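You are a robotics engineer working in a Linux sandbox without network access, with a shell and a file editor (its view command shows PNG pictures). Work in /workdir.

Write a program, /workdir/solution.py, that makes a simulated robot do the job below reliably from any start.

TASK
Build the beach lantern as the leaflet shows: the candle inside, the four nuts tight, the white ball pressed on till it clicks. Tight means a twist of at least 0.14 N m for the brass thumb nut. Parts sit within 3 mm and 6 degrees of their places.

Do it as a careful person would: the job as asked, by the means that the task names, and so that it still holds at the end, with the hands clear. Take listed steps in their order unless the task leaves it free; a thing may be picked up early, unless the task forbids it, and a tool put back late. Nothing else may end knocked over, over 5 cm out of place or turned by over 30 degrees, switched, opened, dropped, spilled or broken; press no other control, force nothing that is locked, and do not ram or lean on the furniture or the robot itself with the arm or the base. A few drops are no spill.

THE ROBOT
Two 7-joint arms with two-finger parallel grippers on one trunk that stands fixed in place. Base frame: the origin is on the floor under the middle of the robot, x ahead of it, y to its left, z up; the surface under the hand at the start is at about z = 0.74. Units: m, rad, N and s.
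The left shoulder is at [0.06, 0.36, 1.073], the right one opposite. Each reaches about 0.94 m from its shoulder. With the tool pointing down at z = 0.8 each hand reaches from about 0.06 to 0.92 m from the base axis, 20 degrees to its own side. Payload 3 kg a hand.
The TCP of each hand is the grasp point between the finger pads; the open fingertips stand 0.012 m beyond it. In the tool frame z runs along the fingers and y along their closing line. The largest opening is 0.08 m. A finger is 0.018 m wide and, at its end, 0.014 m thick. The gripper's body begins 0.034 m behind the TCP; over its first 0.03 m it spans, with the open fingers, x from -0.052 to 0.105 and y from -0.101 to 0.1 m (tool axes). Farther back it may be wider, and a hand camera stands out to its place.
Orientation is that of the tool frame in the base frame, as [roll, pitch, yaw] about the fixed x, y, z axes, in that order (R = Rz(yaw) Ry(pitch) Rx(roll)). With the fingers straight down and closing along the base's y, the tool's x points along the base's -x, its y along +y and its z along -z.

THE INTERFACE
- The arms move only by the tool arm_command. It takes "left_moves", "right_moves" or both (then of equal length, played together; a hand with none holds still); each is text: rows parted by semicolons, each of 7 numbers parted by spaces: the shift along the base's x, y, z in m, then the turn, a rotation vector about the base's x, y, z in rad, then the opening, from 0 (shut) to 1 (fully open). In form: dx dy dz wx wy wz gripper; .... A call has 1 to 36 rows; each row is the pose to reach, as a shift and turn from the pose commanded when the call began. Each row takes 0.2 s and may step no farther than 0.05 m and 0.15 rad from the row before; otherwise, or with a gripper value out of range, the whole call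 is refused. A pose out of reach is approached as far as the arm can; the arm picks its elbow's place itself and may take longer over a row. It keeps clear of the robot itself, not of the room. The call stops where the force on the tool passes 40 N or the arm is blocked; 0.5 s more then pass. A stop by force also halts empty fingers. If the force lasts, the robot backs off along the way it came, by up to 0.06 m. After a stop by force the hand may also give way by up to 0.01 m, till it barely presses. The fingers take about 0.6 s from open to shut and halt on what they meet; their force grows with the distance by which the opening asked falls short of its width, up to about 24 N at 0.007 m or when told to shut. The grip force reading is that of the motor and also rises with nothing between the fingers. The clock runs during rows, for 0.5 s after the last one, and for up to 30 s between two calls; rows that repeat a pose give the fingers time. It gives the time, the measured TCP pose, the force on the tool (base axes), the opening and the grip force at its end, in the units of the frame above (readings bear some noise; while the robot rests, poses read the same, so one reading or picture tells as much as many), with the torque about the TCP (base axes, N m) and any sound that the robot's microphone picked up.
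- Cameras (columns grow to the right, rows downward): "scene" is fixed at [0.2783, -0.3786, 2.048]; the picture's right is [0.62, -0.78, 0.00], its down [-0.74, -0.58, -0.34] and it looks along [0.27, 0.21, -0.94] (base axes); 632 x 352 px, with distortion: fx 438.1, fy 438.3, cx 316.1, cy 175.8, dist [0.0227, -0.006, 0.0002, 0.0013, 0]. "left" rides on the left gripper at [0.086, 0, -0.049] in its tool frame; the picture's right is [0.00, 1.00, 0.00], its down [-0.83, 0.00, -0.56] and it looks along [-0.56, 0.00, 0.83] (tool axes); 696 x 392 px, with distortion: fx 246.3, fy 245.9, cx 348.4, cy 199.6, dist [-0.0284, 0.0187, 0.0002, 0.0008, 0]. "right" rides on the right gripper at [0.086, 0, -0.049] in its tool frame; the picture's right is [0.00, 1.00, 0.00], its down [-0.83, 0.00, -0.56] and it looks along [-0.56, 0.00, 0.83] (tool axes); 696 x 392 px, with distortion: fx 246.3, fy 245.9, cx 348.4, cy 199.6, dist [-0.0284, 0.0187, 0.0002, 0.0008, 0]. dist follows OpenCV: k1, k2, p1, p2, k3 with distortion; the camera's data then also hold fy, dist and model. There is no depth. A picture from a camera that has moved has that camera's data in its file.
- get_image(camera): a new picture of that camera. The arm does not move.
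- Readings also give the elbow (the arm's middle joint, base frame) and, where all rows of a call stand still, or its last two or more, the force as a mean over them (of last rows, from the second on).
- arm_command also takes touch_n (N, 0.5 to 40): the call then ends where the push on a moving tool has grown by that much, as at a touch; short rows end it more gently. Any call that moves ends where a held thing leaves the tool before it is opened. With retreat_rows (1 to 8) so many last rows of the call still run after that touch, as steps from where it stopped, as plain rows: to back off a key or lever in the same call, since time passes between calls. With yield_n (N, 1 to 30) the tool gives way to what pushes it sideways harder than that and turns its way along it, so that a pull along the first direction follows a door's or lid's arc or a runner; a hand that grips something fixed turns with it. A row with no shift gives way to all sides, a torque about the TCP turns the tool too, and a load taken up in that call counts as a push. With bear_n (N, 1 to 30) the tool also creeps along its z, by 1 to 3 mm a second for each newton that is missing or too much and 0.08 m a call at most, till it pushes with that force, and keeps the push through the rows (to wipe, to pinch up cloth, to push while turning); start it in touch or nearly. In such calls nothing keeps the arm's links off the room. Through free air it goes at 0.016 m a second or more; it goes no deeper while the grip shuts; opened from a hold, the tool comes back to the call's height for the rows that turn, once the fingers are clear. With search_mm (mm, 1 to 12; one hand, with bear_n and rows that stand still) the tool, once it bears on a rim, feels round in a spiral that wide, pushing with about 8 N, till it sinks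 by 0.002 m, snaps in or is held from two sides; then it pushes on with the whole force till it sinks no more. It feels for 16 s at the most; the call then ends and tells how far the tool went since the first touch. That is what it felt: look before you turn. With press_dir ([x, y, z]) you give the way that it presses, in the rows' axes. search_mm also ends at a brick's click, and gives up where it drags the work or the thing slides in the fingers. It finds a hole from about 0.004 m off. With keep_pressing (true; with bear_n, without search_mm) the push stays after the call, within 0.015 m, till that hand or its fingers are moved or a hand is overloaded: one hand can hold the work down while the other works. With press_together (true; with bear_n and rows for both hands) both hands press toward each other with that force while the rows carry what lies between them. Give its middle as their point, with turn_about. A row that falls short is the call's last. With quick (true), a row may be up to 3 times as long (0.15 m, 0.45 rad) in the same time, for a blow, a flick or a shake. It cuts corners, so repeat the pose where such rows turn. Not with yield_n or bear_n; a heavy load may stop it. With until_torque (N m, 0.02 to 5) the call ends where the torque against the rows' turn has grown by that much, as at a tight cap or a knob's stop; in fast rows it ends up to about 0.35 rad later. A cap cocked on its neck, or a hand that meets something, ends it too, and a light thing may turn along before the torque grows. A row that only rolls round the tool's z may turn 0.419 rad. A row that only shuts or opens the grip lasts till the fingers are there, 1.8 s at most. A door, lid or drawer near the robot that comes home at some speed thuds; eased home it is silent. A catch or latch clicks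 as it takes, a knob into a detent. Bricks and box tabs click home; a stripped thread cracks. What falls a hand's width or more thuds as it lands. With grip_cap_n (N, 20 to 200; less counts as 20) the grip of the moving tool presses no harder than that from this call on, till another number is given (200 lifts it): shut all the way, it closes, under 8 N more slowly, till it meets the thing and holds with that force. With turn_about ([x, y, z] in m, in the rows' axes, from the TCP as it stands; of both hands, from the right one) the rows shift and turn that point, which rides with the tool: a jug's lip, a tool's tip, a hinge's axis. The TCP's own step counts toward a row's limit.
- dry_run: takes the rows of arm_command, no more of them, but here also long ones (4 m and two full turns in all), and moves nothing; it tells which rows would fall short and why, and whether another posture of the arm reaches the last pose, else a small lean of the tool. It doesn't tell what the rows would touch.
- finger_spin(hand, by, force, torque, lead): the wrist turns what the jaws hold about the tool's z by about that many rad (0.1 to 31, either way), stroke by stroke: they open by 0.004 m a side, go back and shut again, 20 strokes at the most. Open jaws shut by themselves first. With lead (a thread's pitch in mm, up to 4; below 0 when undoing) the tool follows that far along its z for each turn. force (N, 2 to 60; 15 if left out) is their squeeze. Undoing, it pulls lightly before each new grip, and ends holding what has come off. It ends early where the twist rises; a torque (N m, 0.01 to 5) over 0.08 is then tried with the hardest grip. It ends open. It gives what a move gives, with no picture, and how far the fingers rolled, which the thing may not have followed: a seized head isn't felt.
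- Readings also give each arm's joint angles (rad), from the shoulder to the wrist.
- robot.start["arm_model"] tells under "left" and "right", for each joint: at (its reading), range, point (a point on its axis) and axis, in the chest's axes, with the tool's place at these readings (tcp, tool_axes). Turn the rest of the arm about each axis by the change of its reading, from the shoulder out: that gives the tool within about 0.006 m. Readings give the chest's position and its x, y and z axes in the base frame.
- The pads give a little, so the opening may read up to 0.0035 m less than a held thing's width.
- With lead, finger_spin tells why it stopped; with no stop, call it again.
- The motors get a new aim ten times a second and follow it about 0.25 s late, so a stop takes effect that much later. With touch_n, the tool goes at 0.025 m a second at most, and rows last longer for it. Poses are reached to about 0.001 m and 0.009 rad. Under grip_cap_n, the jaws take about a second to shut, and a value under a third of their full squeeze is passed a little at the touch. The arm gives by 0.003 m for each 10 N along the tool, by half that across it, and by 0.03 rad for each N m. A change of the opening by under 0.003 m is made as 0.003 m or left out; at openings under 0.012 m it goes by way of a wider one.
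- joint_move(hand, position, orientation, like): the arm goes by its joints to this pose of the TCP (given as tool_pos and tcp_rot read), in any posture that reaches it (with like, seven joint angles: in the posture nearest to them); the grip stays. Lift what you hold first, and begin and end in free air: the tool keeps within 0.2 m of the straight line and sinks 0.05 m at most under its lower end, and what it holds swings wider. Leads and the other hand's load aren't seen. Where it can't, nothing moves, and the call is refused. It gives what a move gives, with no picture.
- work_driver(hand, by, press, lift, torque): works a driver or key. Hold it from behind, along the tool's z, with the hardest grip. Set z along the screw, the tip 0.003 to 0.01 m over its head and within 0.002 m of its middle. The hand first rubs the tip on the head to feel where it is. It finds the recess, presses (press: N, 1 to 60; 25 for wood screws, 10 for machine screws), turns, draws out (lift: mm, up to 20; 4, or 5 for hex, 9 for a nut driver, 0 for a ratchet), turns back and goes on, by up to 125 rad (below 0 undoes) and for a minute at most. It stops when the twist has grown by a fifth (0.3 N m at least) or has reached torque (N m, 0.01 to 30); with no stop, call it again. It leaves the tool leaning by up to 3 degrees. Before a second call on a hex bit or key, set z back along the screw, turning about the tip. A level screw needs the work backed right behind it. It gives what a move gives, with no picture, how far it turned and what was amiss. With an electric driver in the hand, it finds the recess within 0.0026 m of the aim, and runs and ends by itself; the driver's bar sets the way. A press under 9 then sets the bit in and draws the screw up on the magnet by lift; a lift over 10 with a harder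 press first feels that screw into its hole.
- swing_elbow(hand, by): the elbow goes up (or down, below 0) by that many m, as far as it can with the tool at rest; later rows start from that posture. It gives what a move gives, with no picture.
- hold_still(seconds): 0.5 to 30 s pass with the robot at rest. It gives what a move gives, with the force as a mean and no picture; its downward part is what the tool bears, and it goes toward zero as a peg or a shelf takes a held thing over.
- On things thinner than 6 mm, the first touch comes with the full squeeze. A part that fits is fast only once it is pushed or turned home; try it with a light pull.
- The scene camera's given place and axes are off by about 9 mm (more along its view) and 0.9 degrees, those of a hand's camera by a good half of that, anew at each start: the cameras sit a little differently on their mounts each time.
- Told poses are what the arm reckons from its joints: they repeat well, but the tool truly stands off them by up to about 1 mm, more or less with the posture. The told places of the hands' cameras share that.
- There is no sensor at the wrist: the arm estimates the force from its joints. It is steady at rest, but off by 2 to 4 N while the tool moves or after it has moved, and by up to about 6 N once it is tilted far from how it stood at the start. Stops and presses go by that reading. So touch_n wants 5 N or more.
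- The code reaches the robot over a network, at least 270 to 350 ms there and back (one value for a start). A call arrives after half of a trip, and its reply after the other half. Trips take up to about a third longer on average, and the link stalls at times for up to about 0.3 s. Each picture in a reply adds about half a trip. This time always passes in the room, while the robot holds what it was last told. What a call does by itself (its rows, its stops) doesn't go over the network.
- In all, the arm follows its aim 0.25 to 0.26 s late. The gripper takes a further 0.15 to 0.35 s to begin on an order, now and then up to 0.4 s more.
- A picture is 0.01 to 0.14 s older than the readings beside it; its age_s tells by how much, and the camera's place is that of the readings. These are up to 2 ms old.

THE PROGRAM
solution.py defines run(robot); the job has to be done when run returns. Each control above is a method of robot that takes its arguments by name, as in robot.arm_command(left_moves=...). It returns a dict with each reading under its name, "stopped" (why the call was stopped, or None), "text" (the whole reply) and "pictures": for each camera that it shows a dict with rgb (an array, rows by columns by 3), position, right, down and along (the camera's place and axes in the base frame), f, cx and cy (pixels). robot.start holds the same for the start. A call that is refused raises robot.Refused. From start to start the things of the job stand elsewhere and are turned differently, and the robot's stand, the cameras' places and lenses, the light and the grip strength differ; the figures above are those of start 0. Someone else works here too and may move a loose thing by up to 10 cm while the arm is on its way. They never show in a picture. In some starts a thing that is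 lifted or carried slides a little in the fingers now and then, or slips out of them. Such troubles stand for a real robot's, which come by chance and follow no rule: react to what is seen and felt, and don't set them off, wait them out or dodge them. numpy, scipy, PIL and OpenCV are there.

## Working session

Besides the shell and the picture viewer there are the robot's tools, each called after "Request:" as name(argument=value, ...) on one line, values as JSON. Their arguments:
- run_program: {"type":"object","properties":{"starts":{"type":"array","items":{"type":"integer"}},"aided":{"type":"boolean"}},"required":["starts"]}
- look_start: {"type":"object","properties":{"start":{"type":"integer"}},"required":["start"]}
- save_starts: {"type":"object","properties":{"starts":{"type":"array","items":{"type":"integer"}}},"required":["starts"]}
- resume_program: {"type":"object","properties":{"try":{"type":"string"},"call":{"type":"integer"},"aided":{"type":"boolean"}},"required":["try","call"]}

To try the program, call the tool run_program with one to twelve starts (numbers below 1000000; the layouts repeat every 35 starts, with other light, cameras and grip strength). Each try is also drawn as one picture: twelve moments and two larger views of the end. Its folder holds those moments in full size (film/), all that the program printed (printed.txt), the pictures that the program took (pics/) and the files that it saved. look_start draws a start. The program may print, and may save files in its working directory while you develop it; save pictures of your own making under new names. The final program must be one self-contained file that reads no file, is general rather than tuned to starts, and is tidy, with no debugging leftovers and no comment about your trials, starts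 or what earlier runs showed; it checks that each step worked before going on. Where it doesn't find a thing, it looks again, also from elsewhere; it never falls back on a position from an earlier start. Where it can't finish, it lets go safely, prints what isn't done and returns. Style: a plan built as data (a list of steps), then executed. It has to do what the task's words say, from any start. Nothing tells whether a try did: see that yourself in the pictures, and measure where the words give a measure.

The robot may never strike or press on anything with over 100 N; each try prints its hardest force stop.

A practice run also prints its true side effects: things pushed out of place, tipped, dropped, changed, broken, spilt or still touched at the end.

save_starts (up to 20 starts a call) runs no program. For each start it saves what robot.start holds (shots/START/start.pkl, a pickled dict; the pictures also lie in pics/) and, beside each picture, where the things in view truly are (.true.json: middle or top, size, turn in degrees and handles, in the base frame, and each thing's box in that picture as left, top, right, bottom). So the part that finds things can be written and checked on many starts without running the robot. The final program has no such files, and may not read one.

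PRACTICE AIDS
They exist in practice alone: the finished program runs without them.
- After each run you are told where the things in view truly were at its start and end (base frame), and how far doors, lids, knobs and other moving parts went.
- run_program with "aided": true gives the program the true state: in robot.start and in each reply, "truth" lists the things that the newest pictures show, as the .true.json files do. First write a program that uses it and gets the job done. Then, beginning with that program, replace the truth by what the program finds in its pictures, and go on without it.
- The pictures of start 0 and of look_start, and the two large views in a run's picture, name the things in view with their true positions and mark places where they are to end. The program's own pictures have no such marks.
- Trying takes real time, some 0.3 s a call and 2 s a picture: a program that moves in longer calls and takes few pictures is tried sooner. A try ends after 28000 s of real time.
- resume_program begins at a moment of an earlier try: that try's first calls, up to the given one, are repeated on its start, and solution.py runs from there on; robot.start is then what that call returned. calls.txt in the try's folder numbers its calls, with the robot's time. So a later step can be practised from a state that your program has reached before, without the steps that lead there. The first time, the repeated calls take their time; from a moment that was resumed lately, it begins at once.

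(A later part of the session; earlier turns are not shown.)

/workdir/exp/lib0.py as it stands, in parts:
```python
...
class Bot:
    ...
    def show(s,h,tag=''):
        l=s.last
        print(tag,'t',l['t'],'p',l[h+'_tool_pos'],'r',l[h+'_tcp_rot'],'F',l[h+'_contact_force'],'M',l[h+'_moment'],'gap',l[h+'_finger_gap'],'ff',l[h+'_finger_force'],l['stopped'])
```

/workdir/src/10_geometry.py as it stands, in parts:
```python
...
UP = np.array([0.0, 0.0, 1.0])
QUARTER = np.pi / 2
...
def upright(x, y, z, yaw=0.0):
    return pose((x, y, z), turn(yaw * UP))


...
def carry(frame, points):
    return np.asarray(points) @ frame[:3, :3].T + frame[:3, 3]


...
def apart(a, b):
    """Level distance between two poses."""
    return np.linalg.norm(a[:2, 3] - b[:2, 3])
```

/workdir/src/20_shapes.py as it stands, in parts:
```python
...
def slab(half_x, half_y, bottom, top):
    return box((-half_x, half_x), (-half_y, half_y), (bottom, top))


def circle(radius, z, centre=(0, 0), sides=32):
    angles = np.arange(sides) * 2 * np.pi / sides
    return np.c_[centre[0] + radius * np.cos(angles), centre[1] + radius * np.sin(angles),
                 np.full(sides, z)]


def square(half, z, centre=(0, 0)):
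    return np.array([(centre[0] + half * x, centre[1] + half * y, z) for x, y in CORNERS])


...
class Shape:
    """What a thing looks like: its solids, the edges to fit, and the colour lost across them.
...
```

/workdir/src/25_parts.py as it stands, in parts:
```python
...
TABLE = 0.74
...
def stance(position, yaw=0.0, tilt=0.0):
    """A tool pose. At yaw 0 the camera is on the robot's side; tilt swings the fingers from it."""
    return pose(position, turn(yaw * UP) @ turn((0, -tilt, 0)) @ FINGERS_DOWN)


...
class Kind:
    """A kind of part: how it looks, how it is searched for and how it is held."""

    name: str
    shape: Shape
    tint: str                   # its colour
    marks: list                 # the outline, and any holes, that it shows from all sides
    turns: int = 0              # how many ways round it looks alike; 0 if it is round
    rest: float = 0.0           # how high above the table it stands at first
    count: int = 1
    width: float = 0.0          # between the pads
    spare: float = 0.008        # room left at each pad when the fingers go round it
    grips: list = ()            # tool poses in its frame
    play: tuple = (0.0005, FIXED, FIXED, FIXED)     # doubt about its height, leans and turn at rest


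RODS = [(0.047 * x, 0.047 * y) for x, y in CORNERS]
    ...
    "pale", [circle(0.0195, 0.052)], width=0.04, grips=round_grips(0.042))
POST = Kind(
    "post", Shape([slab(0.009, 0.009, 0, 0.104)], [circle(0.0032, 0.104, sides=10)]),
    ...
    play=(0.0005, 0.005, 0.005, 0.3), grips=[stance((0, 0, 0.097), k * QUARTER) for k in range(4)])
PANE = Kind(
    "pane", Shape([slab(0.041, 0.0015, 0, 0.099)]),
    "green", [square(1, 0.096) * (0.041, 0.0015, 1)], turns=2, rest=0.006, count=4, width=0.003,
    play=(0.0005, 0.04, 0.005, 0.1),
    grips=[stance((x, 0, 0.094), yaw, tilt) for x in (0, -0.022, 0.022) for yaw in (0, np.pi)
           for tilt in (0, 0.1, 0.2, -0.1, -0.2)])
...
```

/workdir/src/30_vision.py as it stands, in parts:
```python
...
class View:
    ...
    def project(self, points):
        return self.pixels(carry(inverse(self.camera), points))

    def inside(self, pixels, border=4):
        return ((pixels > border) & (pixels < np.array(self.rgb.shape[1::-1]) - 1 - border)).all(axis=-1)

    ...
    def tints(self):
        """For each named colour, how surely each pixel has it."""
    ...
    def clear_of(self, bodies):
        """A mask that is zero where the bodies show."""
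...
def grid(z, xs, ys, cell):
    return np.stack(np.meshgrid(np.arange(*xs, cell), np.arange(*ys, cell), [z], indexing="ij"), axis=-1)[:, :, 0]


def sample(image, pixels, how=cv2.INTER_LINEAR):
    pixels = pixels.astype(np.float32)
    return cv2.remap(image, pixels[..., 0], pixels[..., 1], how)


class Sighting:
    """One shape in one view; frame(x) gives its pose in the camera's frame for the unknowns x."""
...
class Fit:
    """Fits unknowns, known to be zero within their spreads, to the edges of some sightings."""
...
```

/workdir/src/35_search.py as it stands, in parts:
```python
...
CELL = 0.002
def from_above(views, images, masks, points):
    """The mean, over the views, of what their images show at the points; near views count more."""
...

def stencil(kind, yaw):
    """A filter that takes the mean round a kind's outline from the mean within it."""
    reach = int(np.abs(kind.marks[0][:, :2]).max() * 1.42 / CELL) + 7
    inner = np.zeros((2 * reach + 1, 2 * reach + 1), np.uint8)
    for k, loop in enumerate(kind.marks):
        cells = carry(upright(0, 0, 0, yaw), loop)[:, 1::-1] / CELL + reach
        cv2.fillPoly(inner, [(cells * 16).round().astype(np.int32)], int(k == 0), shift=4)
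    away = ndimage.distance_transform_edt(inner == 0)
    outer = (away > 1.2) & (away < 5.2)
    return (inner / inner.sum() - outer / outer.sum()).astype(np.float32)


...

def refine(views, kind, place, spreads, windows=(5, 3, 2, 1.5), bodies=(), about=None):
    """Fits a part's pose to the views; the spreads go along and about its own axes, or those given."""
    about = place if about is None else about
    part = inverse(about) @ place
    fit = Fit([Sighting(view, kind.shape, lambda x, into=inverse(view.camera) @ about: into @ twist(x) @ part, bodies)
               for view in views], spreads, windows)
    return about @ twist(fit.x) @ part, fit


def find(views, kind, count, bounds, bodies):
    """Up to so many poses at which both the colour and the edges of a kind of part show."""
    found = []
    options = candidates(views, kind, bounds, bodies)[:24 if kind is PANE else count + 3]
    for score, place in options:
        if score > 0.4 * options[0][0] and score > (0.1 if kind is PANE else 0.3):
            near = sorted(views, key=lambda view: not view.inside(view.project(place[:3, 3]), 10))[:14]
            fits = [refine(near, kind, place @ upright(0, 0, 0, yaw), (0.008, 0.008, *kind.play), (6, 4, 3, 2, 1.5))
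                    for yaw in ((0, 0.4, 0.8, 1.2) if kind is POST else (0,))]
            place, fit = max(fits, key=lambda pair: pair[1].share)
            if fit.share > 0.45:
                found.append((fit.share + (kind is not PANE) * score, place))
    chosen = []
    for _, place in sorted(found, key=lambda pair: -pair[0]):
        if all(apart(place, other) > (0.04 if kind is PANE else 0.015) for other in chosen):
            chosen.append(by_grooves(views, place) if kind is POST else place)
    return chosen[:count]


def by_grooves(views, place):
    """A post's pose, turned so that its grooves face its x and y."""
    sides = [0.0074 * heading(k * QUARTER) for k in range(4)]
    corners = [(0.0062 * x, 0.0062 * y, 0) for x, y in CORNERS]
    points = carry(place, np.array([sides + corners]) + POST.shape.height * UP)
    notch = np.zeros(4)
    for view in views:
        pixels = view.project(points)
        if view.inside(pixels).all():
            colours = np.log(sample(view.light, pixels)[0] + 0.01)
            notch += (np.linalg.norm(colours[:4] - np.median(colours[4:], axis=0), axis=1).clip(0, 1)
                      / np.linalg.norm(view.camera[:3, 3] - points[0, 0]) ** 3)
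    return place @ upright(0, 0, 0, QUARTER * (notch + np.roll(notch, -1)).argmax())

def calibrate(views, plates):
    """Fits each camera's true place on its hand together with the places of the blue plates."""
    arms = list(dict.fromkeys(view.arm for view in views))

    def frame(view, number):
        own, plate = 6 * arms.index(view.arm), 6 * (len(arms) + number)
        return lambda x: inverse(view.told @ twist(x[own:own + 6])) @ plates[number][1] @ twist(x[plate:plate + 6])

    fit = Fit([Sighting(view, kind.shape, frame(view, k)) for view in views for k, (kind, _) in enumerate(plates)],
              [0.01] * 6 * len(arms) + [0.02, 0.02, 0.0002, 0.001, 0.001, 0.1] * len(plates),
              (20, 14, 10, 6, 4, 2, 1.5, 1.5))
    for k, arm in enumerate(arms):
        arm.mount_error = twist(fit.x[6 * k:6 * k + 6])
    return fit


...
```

```bash
cd /workdir; python - <<'E'
s=open('src/35_search.py').read()
a=s.index('def stencil('); b=s.index('def refine(')
s=s[:a]+'''def stencil(marks, yaw, cell):
    """A filter that takes the mean round an outline, and in its holes, from the mean within it."""
    reach = int(np.linalg.norm(marks[0][:, :2], axis=1).max() / cell) + 7
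    zones = np.zeros((2 * reach + 1, 2 * reach + 1), np.uint8)
    for k, loop in enumerate(marks):
        cells = carry(upright(0, 0, 0, yaw), loop)[:, 1::-1] / cell + reach
        cv2.fillPoly(zones, [(cells * 16).round().astype(np.int32)], 2 if k else 1, shift=4)
    away = ndimage.distance_transform_edt(zones == 0)
    others = [zone / zone.sum() for zone in ((away > 1.2) & (away < 5.2), zones == 2) if zone.any()]
    return ((zones == 1) / (zones == 1).sum() - np.mean(others, axis=0)).astype(np.float32)


def matches(image, points, marks, yaws, cell):
    """Scores and poses at which an image from above matches the marks, best first."""
    scores = np.array([cv2.filter2D(image.astype(np.float32), -1, stencil(marks, yaw, cell),
                                    borderType=cv2.BORDER_REPLICATE) for yaw in yaws])
    tops = ndimage.maximum_filter(scores, 9, mode=("wrap", "nearest", "nearest"))
    found = [(scores[k, i, j], upright(*points[i, j] - marks[0][0, 2] * UP, yaws[k]))
             for k, i, j in np.argwhere((scores == tops) & (scores > 0.05))]
    return sorted(found, key=lambda pair: -pair[0])


def candidates(views, kind, bounds, bodies=(), yaws=None):
    """Scores and poses of the places that have a kind's colour in its outline, best first."""
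    points = grid(TABLE + kind.rest + kind.marks[0][0, 2], *bounds, CELL)
    masks = [view.clear_of(view.fingers + list(bodies)) for view in views]
    tint = from_above(views, [view.tints[kind.tint] for view in views], masks, points)
    if yaws is None:
        yaws = np.arange(0, 2 * np.pi / kind.turns, 0.06) if kind.turns else [0.0]
    return matches(tint, points, kind.marks, yaws, CELL)


'''+s[b:]
a=s.index('def find('); b=s.index('def calibrate(')
s=s[:a]+'''def find(views, kind, count, bounds, bodies):
    """Up to so many poses at which both the colour and the edges of a kind of part show."""
    found = []
    options = candidates(views, kind, bounds, bodies, yaws=[0.0] if kind is POST else None)
    for score, place in options[:36 if kind is PANE else count + 3]:
        if score > 0.4 * options[0][0] and score > (0.1 if kind is PANE else 0.3):
            near = [view for view in views if view.inside(view.project(place[:3, 3]), 10)]
            near = sorted(near, key=lambda view: apart(view.camera, place))[:10] or views[:1]
            place = by_grooves(near, place) if kind is POST else place
            place, fit = refine(near, kind, place, (0.008, 0.008, *kind.play), kind.windows)
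            if fit.share > 0.45:
                found.append((fit.share + (kind is not PANE) * score, place))
    chosen = []
    for _, place in sorted(found, key=lambda pair: -pair[0]):
        if all(apart(place, other) > (0.04 if kind is PANE else 0.015) for other in chosen):
            chosen.append(place)
    return chosen[:count]


def by_grooves(views, place):
    """A post's pose from the pattern on its top, turned so that the grooves face its x and y."""
    x, y, z = carry(place, POST.shape.height * UP)
    points = grid(z, (x - 0.02, x + 0.02), (y - 0.02, y + 0.02), 0.0005)
    images = [np.minimum(view.light[..., 2] / (np.percentile(sample(view.light[..., 2], view.project(points)), 93) + 1e-3), 1)
              for view in views]
    top = from_above(views, images, [view.clear_of(view.fingers) for view in views], points)
    options = matches(top, points, POST_TOP, np.arange(0, 2 * np.pi, 0.05), 0.0005)
    return options[0][1] if options else place


'''+s[b:]
a=s.index('    fit = Fit([Sighting(view, kind.shape, frame(view, k))'); b=s.index('    for k, arm in enumerate(arms):')
s=s[:a]+'''    spreads = [0.01] * 6 * len(arms) + [0.02, 0.02, 0.0002, 0.001, 0.001, 0.1] * len(plates)
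    start = None
    for some in ([view for view in views if view.tool[2, 3] > 1], views, views):
        fit = Fit([Sighting(view, kind.shape, frame(view, k)) for view in some for k, (kind, _) in enumerate(plates)],
                  spreads, (14, 10, 6, 4, 2, 1.5), start)
        start = fit.x
'''+s[b:]
open('src/35_search.py','w').write(s)
s=open('src/25_parts.py').read()
s=s.replace('''turn at rest
''','''turn at rest
    windows: tuple = (6, 4, 3, 2, 1.5)              # pixels within which its edges are sought, round by round
''')
a=s.index('POST = Kind('); b=s.index('PANE = Kind(')
s=s[:a]+'''POST_TOP = [square(0.009, 0.104), circle(0.0032, 0.104, sides=10),
            square(0.002, 0.104, (0.007, 0)), square(0.002, 0.104, (0, 0.007))]
POST = Kind(
    "post", Shape([slab(0.009, 0.009, 0, 0.104)], POST_TOP[1:2], spacing=0.002,
                  keep=lambda p: max(p[:2]) < 0.008 or min(abs(p[:2])) > 0.0028),
    "pale", [circle(0.01, 0.104)], turns=1, rest=0.01, count=4, width=0.018, spare=0.006,
    play=(0.0005, 0.004, 0.004, 0.05), windows=(2.5, 2, 1.5),
    grips=[stance((0, 0, 0.097), k * QUARTER) for k in range(4)])
'''+s[b:]
open('src/25_parts.py','w').write(s)
E
OMP_NUM_THREADS=1 OPENBLAS_NUM_THREADS=1 python tools/det2.py | sed 's/\[array//'
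```

```text
0 cal 0.88|base 0.2 y0|frame 0.7 y0|post 0.7 y0|pane 1.3 y0|hood 0.5|andle 0.4|cup 0.8|nut 2.4|ball 0.0 ([ 0.782, -0.412])] 17s
1 cal 0.87|base 0.5 y0|frame 0.9 y0|post 1.6 y0|pane ONLY 3 50.7 y0|hood 1.0|andle 2.6|cup 1.4|nut 1.3|ball 0.0 ([ 0.747, -0.1  ])] 14s
3 cal 0.91|base 0.3 y0|frame 0.7 y0|post 0.9 y0|pane 1.9 y0|hood 0.9|andle 1.0|cup 0.4|nut 1.0|ball 0.0 ([ 0.881, -0.455])] 15s
9 cal 0.88|base 0.6 y0|frame 0.6 y0|post 1.1 y0|pane 0.9 y1|hood 2.0|andle 0.7|cup 1.8|nut 1.5|ball 0.0 ([ 0.839, -0.378])] 15s
11 cal 0.92|base 0.4 y0|frame 0.5 y0|post 1.0 y1|pane 2.8 y0|hood 0.4|andle 0.6|cup 1.2|nut 0.5|ball 0.0 ([ 0.795, -0.358])] 15s
21 cal 0.87|base 0.5 y0|frame 0.7 y0|post 0.8 y1|pane 1.6 y0|hood 0.6|andle 0.2|cup 0.4|nut 0.8|ball 0.0 ([ 0.618, -0.319])] 15s
4 cal 0.86|base 0.4 y0|frame 0.8 y0|post 1.3 y7|pane 2.7 y2|hood 1.5|andle 0.7|cup 1.3|nut 1.2|ball 0.0 ([ 0.569, -0.166])] 16s
7 cal 0.90|base 0.1 y0|frame 1.1 y0|post 0.9 y0|pane 2.7 y1|hood 1.0|andle 0.5|cup 1.0|nut 0.9|ball 0.0 ([ 0.534, -0.349])] 16s
10 cal 0.88|base 0.0 y0|frame 0.4 y0|post 1.0 y1|pane 1.6 y0|hood 0.1|andle 0.1|cup 0.2|nut 1.2|ball ONLY 0 0.0 [] 15s
13 cal 0.93|base 0.7 y0|frame 0.0 y0|post 0.8 y4|pane 2.2 y0|hood 0.6|andle 0.4|cup 0.8|nut 0.5|ball 0.0 ([ 0.602, -0.111])] 15s
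16 cal 0.91|base 0.1 y0|frame 0.6 y0|post 0.7 y0|pane 4.3 y2|hood 0.7|andle 0.4|cup 0.6|nut 1.3|ball 0.0 ([ 0.697, -0.186])] 16s
19 cal 0.88|base 0.6 y0|frame 0.4 y0|post 1.1 y3|pane 2.1 y0|hood 0.1|andle 0.9|cup 0.6|nut 1.8|ball 0.0 ([ 0.611, -0.267])] 15s
22 cal 0.87|base 0.5 y0|frame 1.0 y0|post 0.6 y0|pane 0.8 y0|hood 1.2|andle 0.4|cup 0.2|nut 1.8|ball 0.0 ([ 0.563, -0.181])] 16s
25 cal 0.88|base 0.9 y0|frame 0.7 y0|post 1.9 y0|pane 2.8 y0|hood 0.7|andle 0.4|cup 1.1|nut 1.5|ball 0.0 ([ 0.528, -0.12 ])] 17s
27 cal 0.94|base 0.5 y0|frame 0.7 y0|post 1.0 y1|pane 1.8 y0|hood 0.9|andle 1.0|cup 0.8|nut 2.3|ball 0.0 ([ 0.892, -0.409])] 17s
30 cal 0.92|base 0.5 y0|frame 0.6 y0|post 0.9 y0|pane 0.7 y0|hood 0.8|andle 1.0|cup 0.8|nut 1.6|ball 0.0 ([ 0.675, -0.407])] 16s
32 cal 0.91|base 0.1 y0|frame 0.7 y0|post 1.0 y1|pane 1.2 y1|hood 0.5|andle 2.2|cup 0.8|nut 0.9|ball 0.0 ([ 0.811, -0.041])] 17s
```

```bash
cd /workdir; ls; ls src dev tools exp runs; wc -l src/*.py; cat src/00_head.py src/10_geometry.py src/20_shapes.py src/25_parts.py
```

```text
dev
exp
pics
runs
shots
solution.py
src
start0
tools
view
dev:

exp:
e1.py
e2.py
e3.py
e4.py
e5.py
lib0.py

runs:
002_start1
004_start0
005_start0
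006_start0
007_start0
007_start1
007_start11
007_start21
007_start3
007_start9
008_start10
008_start13
008_start16
008_start19
008_start22
008_start25
008_start27
008_start29
008_start30
008_start32
008_start4
008_start7

src:
00_head.py
10_geometry.py
20_shapes.py
25_parts.py
30_vision.py
35_search.py
40_arm.py
50_scene.py

tools:
E.pkl
E2.pkl
ba.py
ba2.py
cal1.py
cal2.py
col.py
col2.py
crop.py
data.py
dbg.py
det0.py
det1.py
det2.py
dims.py
edges.py
gam.py
geo.py
leaf.py
mont.py
mos.py
scenes
st.py
summ.py
v1.py
   15 src/00_head.py
   67 src/10_geometry.py
  113 src/20_shapes.py
  118 src/25_parts.py
  176 src/30_vision.py
  134 src/35_search.py
  114 src/40_arm.py
   96 src/50_scene.py
  833 total
"""Builds the beach lantern: cup, candle, posts, panes, top frame, nuts, hood and ball.

The hand cameras find the parts by colour and then fit each part's edges to the picture.
The same fit calibrates the cameras and measures how a part sits in the fingers.
"""
import itertools
from dataclasses import dataclass
from functools import cached_property

import cv2
import numpy as np
from scipy import ndimage
from scipy.spatial import ConvexHull
from scipy.spatial.transform import Rotation


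# ---------------------------------------------------------------------------------------------
# Poses (4 x 4 matrices; lengths in m, angles in rad)
# ---------------------------------------------------------------------------------------------

UP = np.array([0.0, 0.0, 1.0])
QUARTER = np.pi / 2
FINGERS_DOWN = np.diag([-1.0, 1.0, -1.0])
inverse = np.linalg.inv


def turn(vector):
    return Rotation.from_rotvec(vector).as_matrix()


def turn_vector(matrix):
    return Rotation.from_matrix(matrix).as_rotvec()


def pose(position=(0, 0, 0), rotation=None):
    result = np.eye(4)
    result[:3, 3] = position
    if rotation is not None:
        result[:3, :3] = rotation
    return result


def upright(x, y, z, yaw=0.0):
    return pose((x, y, z), turn(yaw * UP))


def twist(six):
    return pose(six[:3], turn(six[3:]))


def shifted(frame, shift):
    return pose(frame[:3, 3] + shift, frame[:3, :3])


def carry(frame, points):
    return np.asarray(points) @ frame[:3, :3].T + frame[:3, 3]


def yaw_of(frame):
    return np.arctan2(frame[1, 0], frame[0, 0])


def wrapped(angle, period=2 * np.pi):
    return (angle + period / 2) % period - period / 2


def unit(vectors):
    return vectors / (np.linalg.norm(vectors, axis=-1, keepdims=True) + 1e-12)


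def dot(a, b):
    return (a * b).sum(axis=-1)


def heading(angle):
    return np.array([np.cos(angle), np.sin(angle), 0.0])


def apart(a, b):
    """Level distance between two poses."""
    return np.linalg.norm(a[:2, 3] - b[:2, 3])


# ---------------------------------------------------------------------------------------------
# Shapes
# ---------------------------------------------------------------------------------------------

class Solid:
    """A convex body, given by its corners."""

    def __init__(self, corners):
        self.corners = np.asarray(corners, float)
        self.hull = ConvexHull(self.corners)
        self.planes = np.unique(self.hull.equations.round(7), axis=0)

    def distance(self, points):
        """Distance of the points from the body; it comes out short beside an edge."""
        return (points @ self.planes[:, :3].T + self.planes[:, 3]).max(axis=1)

    def hides(self, eye, points, margin):
        """Which points the body, grown by the margin, hides from the eye."""
        start = self.planes[:, :3] @ eye + self.planes[:, 3] - margin
        slope = (points - eye) @ self.planes[:, :3].T
        crossing = -start / np.where(np.abs(slope) < 1e-12, 1e-12, slope)
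        enters = np.where(slope < 0, crossing, 0.0).max(axis=1)
        leaves = np.where(slope >= 0, crossing, 1.0).min(axis=1)
        return enters < np.minimum(leaves, 1.0)

    @cached_property
    def wire(self):
        """Points along the edges, for clearance checks."""
        return np.array([sample[0] for sample in self.edges(0.005)] + list(self.corners))

    def edges(self, spacing):
        """Samples along the edges, each a point, a tangent and the two faces' normals."""
        normals = self.hull.equations[:, :3]
        samples = []
        for face, others in enumerate(self.hull.neighbors):
            for k, other in enumerate(others):
                if other > face and normals[face] @ normals[other] < 0.9999:
                    a, b = self.corners[np.delete(self.hull.simplices[face], k)]
                    faces = sorted((normals[face], normals[other]), key=lambda n: -n[2])
                    samples += edge_samples(a, b, *faces, spacing)
        return samples


def edge_samples(a, b, face, other_face, spacing):
    count = max(1, int(round(np.linalg.norm(b - a) / spacing)))
    return [(a + (b - a) * (k + 0.5) / count, unit(b - a), face, other_face) for k in range(count)]


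def box(xs, ys, zs):
    return Solid(list(itertools.product(xs, ys, zs)))


def slab(half_x, half_y, bottom, top):
    return box((-half_x, half_x), (-half_y, half_y), (bottom, top))


def circle(radius, z, centre=(0, 0), sides=32):
    angles = np.arange(sides) * 2 * np.pi / sides
    return np.c_[centre[0] + radius * np.cos(angles), centre[1] + radius * np.sin(angles),
                 np.full(sides, z)]


def square(half, z, centre=(0, 0)):
    return np.array([(centre[0] + half * x, centre[1] + half * y, z) for x, y in CORNERS])


def turned(*profile, centre=(0, 0), sides=32):
    """A convex body of revolution through the (radius, height) pairs."""
    return Solid(np.vstack([circle(radius, z, centre, sides) for radius, z in profile]))


def opening(loop, spacing):
    """Edge samples of a hole in a top face; its loop runs anticlockwise."""
    samples = []
    for a, b in zip(loop, np.roll(loop, -1, axis=0)):
        samples += edge_samples(a, b, UP, unit(np.cross(UP, b - a)), spacing)
    return samples


class Shape:
    """What a thing looks like: its solids, the edges to fit, and the colour lost across them.

    Without a tone, any change of colour counts as an edge.
    """

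    def __init__(self, solids, holes=(), tone=None, spacing=0.003, keep=None):
        self.solids = solids
        self.tone = tone
        self.wire = np.vstack([solid.wire for solid in solids])
        self.height = self.wire[:, 2].max()
        samples = [s for solid in solids for s in solid.edges(spacing)]
        samples = [s for s in samples if keep is None or keep(s[0])]
        samples += [s for loop in holes for s in opening(loop, spacing)]
        self.point, self.tangent, self.face, self.other_face = np.array(samples).swapaxes(0, 1)
        self.sharp = dot(self.face, self.other_face) < 0.6

    def outline(self, eye):
        """The edges that the eye sees: points, tangents and directions off the nearer face."""
        sight = unit(eye - self.point)
        facing, other_facing = dot(self.face, sight), dot(self.other_face, sight)
        crease = self.sharp & (np.minimum(facing, other_facing) > 0.12)
        rim = (facing * other_facing <= 0) & ~(self.sharp & (np.maximum(facing, other_facing) < 0.05))
        for solid in self.solids:
            hidden = solid.hides(eye, self.point, -0.0004)
            crease, rim = crease & ~hidden, rim & ~hidden
        seen = np.where((facing > 0)[:, None], self.face, self.other_face)
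        beyond = np.where((facing > 0)[:, None], self.other_face, self.face)
        outward = unit(beyond - seen * dot(seen, beyond)[:, None])
        outward = np.where(rim[:, None], unit(self.face + self.other_face), outward)
        use = crease | rim
        return self.point[use], self.tangent[use], outward[use]



# ---------------------------------------------------------------------------------------------
# The hand and the parts (a part's frame has its origin in the middle of its underside)
# ---------------------------------------------------------------------------------------------

TABLE = 0.74
FULL_OPENING = 0.08
CORNERS = ((1, 1), (-1, 1), (-1, -1), (1, -1))
EDGE_FLOOR = 0.02
FIXED = 1e-6

MOUNT = pose((0.086, 0, -0.048), turn((0, -0.5978, 0)) @ turn(QUARTER * UP))
HAND = [slab(0.032, 0.103, -0.1, -0.034),
        box((-0.052, 0), (-0.018, 0.018), (-0.1, -0.034)),
        box((0, 0.108), (-0.018, 0.018), (-0.1, -0.032)),
        turned((0.045, -0.1), (0.06, -0.14), (0.06, -0.3), sides=8)]


def finger_solids(gap, margin=0.0):
    profile = ((-margin, 0.012), (0.014, 0.012), (0.026, -0.034), (0.006, -0.034), (-margin, -0.012))
    return [Solid([(x * (0.009 + margin), side * (gap / 2 + y), z) for x in (-1, 1) for y, z in profile])
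            for side in (1, -1)]


def stance(position, yaw=0.0, tilt=0.0):
    """A tool pose. At yaw 0 the camera is on the robot's side; tilt swings the fingers from it."""
    return pose(position, turn(yaw * UP) @ turn((0, -tilt, 0)) @ FINGERS_DOWN)


@dataclass(eq=False)
class Kind:
    """A kind of part: how it looks, how it is searched for and how it is held."""

    name: str
    shape: Shape
    tint: str                   # its colour
    marks: list                 # the outline, and any holes, that it shows from all sides
    turns: int = 0              # how many ways round it looks alike; 0 if it is round
    rest: float = 0.0           # how high above the table it stands at first
    count: int = 1
    width: float = 0.0          # between the pads
    spare: float = 0.008        # room left at each pad when the fingers go round it
    grips: list = ()            # tool poses in its frame
    play: tuple = (0.0005, FIXED, FIXED, FIXED)     # doubt about its height, leans and turn at rest
    windows: tuple = (6, 4, 3, 2, 1.5)              # pixels within which its edges are sought, round by round


RODS = [(0.047 * x, 0.047 * y) for x, y in CORNERS]
BLUE = np.array([-0.2, 0, 1.0])
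BASE_TOP, ROD_TOP = 0.02, 0.137


def straight_rim(top):
    """Keeps a plate's upper edges, less the rounded corners; shadows blur the lower ones."""
    return lambda p: abs(p[2] - top) < 1e-6 and min(abs(p[:2])) < 0.056 < max(abs(p[:2]))


def round_grips(height, tilts=(0, 0.15, 0.3, -0.15, -0.3, -0.45, -0.6)):
    """Grips from all round, none so low that a corner of a finger would meet the table."""
    return [stance((0, 0, max(height, 0.0018 + 0.012 * np.cos(tilt) + 0.009 * abs(np.sin(tilt)))), yaw, tilt)
            for yaw in np.arange(24) * np.pi / 12 for tilt in tilts]


BASE = Kind(
    "base",
    Shape([slab(0.063, 0.063, 0, BASE_TOP)]
          + [turned((0.0028, BASE_TOP), (0.0028, ROD_TOP), centre=rod, sides=6) for rod in RODS],
          [circle(0.0243, BASE_TOP)], BLUE, 0.004, straight_rim(BASE_TOP)),
    "blue", [square(0.063, BASE_TOP)], turns=4, width=0.005, spare=0.012, play=(0.0005, 0.002, 0.002, 0.1),
    grips=[stance((*rod, 0.113), np.arctan2(rod[1], rod[0]) + side * QUARTER) for rod in RODS for side in (1, -1)])
CUP = Kind(
    "cup", Shape([turned((0.0226, 0), (0.0226, 0.0176))]),
    "brass", [circle(0.022, 0.012)], width=0.046, grips=round_grips(0.017))
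CANDLE = Kind(
    "candle", Shape([turned((0.0198, 0), (0.0198, 0.0505), (0.0185, 0.052))]),
    "pale", [circle(0.0195, 0.052)], width=0.04, grips=round_grips(0.042))
POST_TOP = [square(0.009, 0.104), circle(0.0032, 0.104, sides=10),
            square(0.002, 0.104, (0.007, 0)), square(0.002, 0.104, (0, 0.007))]
POST = Kind(
    "post", Shape([slab(0.009, 0.009, 0, 0.104)], POST_TOP[1:2], spacing=0.002,
                  keep=lambda p: max(p[:2]) < 0.008 or min(abs(p[:2])) > 0.0028),
    "pale", [circle(0.01, 0.104)], turns=1, rest=0.01, count=4, width=0.018, spare=0.006,
    play=(0.0005, 0.004, 0.004, 0.05), windows=(2.5, 2, 1.5),
    grips=[stance((0, 0, 0.097), k * QUARTER) for k in range(4)])
PANE = Kind(
    "pane", Shape([slab(0.041, 0.0015, 0, 0.099)]),
    "green", [square(1, 0.096) * (0.041, 0.0015, 1)], turns=2, rest=0.006, count=4, width=0.003,
    play=(0.0005, 0.04, 0.005, 0.1),
    grips=[stance((x, 0, 0.094), yaw, tilt) for x in (0, -0.022, 0.022) for yaw in (0, np.pi)
           for tilt in (0, 0.1, 0.2, -0.1, -0.2)])
FRAME = Kind(
    "top frame",
    Shape([slab(0.063, 0.063, 0, 0.01)], [circle(0.03, 0.01)] + [circle(0.0032, 0.01, rod, 8) for rod in RODS],
          BLUE, 0.004, straight_rim(0.01)),
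    "blue", [square(0.063, 0.01), circle(0.03, 0.01)], turns=4, width=0.034, spare=0.006,
    play=(0.0005, 0.002, 0.002, 0.1),
    grips=[stance(0.046 * heading(k * QUARTER) + 0.0135 * UP, (k + side) * QUARTER)
           for k in range(4) for side in (1, -1)])
NUT = Kind(
    "nut", Shape([turned((0.009, 0), (0.009, 0.011), (0.008, 0.012), sides=20)], [circle(0.0025, 0.012, sides=10)]),
    "brass", [circle(0.009, 0.009)], count=4, width=0.018, spare=0.006, grips=round_grips(0.0138),
    play=(0.006, FIXED, FIXED, FIXED))
HOOD = Kind(
    "hood",
    Shape([turned((0.038, 0.007), (0.038, 0.008), (0.0145, 0.0235)), turned((0.0145, 0.0235), (0.0145, 0.0405)),
           turned((0.019, 0.0405), (0.019, 0.0415), (0.003, 0.0456)),
           turned((0.0027, 0.0456), (0.0027, 0.0525), (0.0008, 0.056), sides=12)]),
    "copper", [circle(0.038, 0.012)], width=0.038, grips=round_grips(0.041))
BALL = Kind(
    "ball",
    Shape([turned(*[(0.011 * np.cos(a), 0.0105 + 0.011 * np.sin(a)) for a in np.linspace(-1.2, 1.4, 10)], sides=20)]),
    "pale", [circle(0.011, 0.011)], width=0.022, spare=0.006, grips=round_grips(0.014))
LEAFLET = Kind(
    "leaflet",
    Shape([Solid([(x, y, z) for y in (-0.209, 0.209) for x, z in ((0, 0), (0.156, 0.3), (0.2, 0))])],
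          tone=BLUE, spacing=0.01, keep=lambda p: p[0] < 0.14 and p[2] > 1.9 * p[0] - 0.001),
    "pale", [square(1, 0) * (0.02, 0.209, 1) + (0.02, 0, 0)], turns=1)
```

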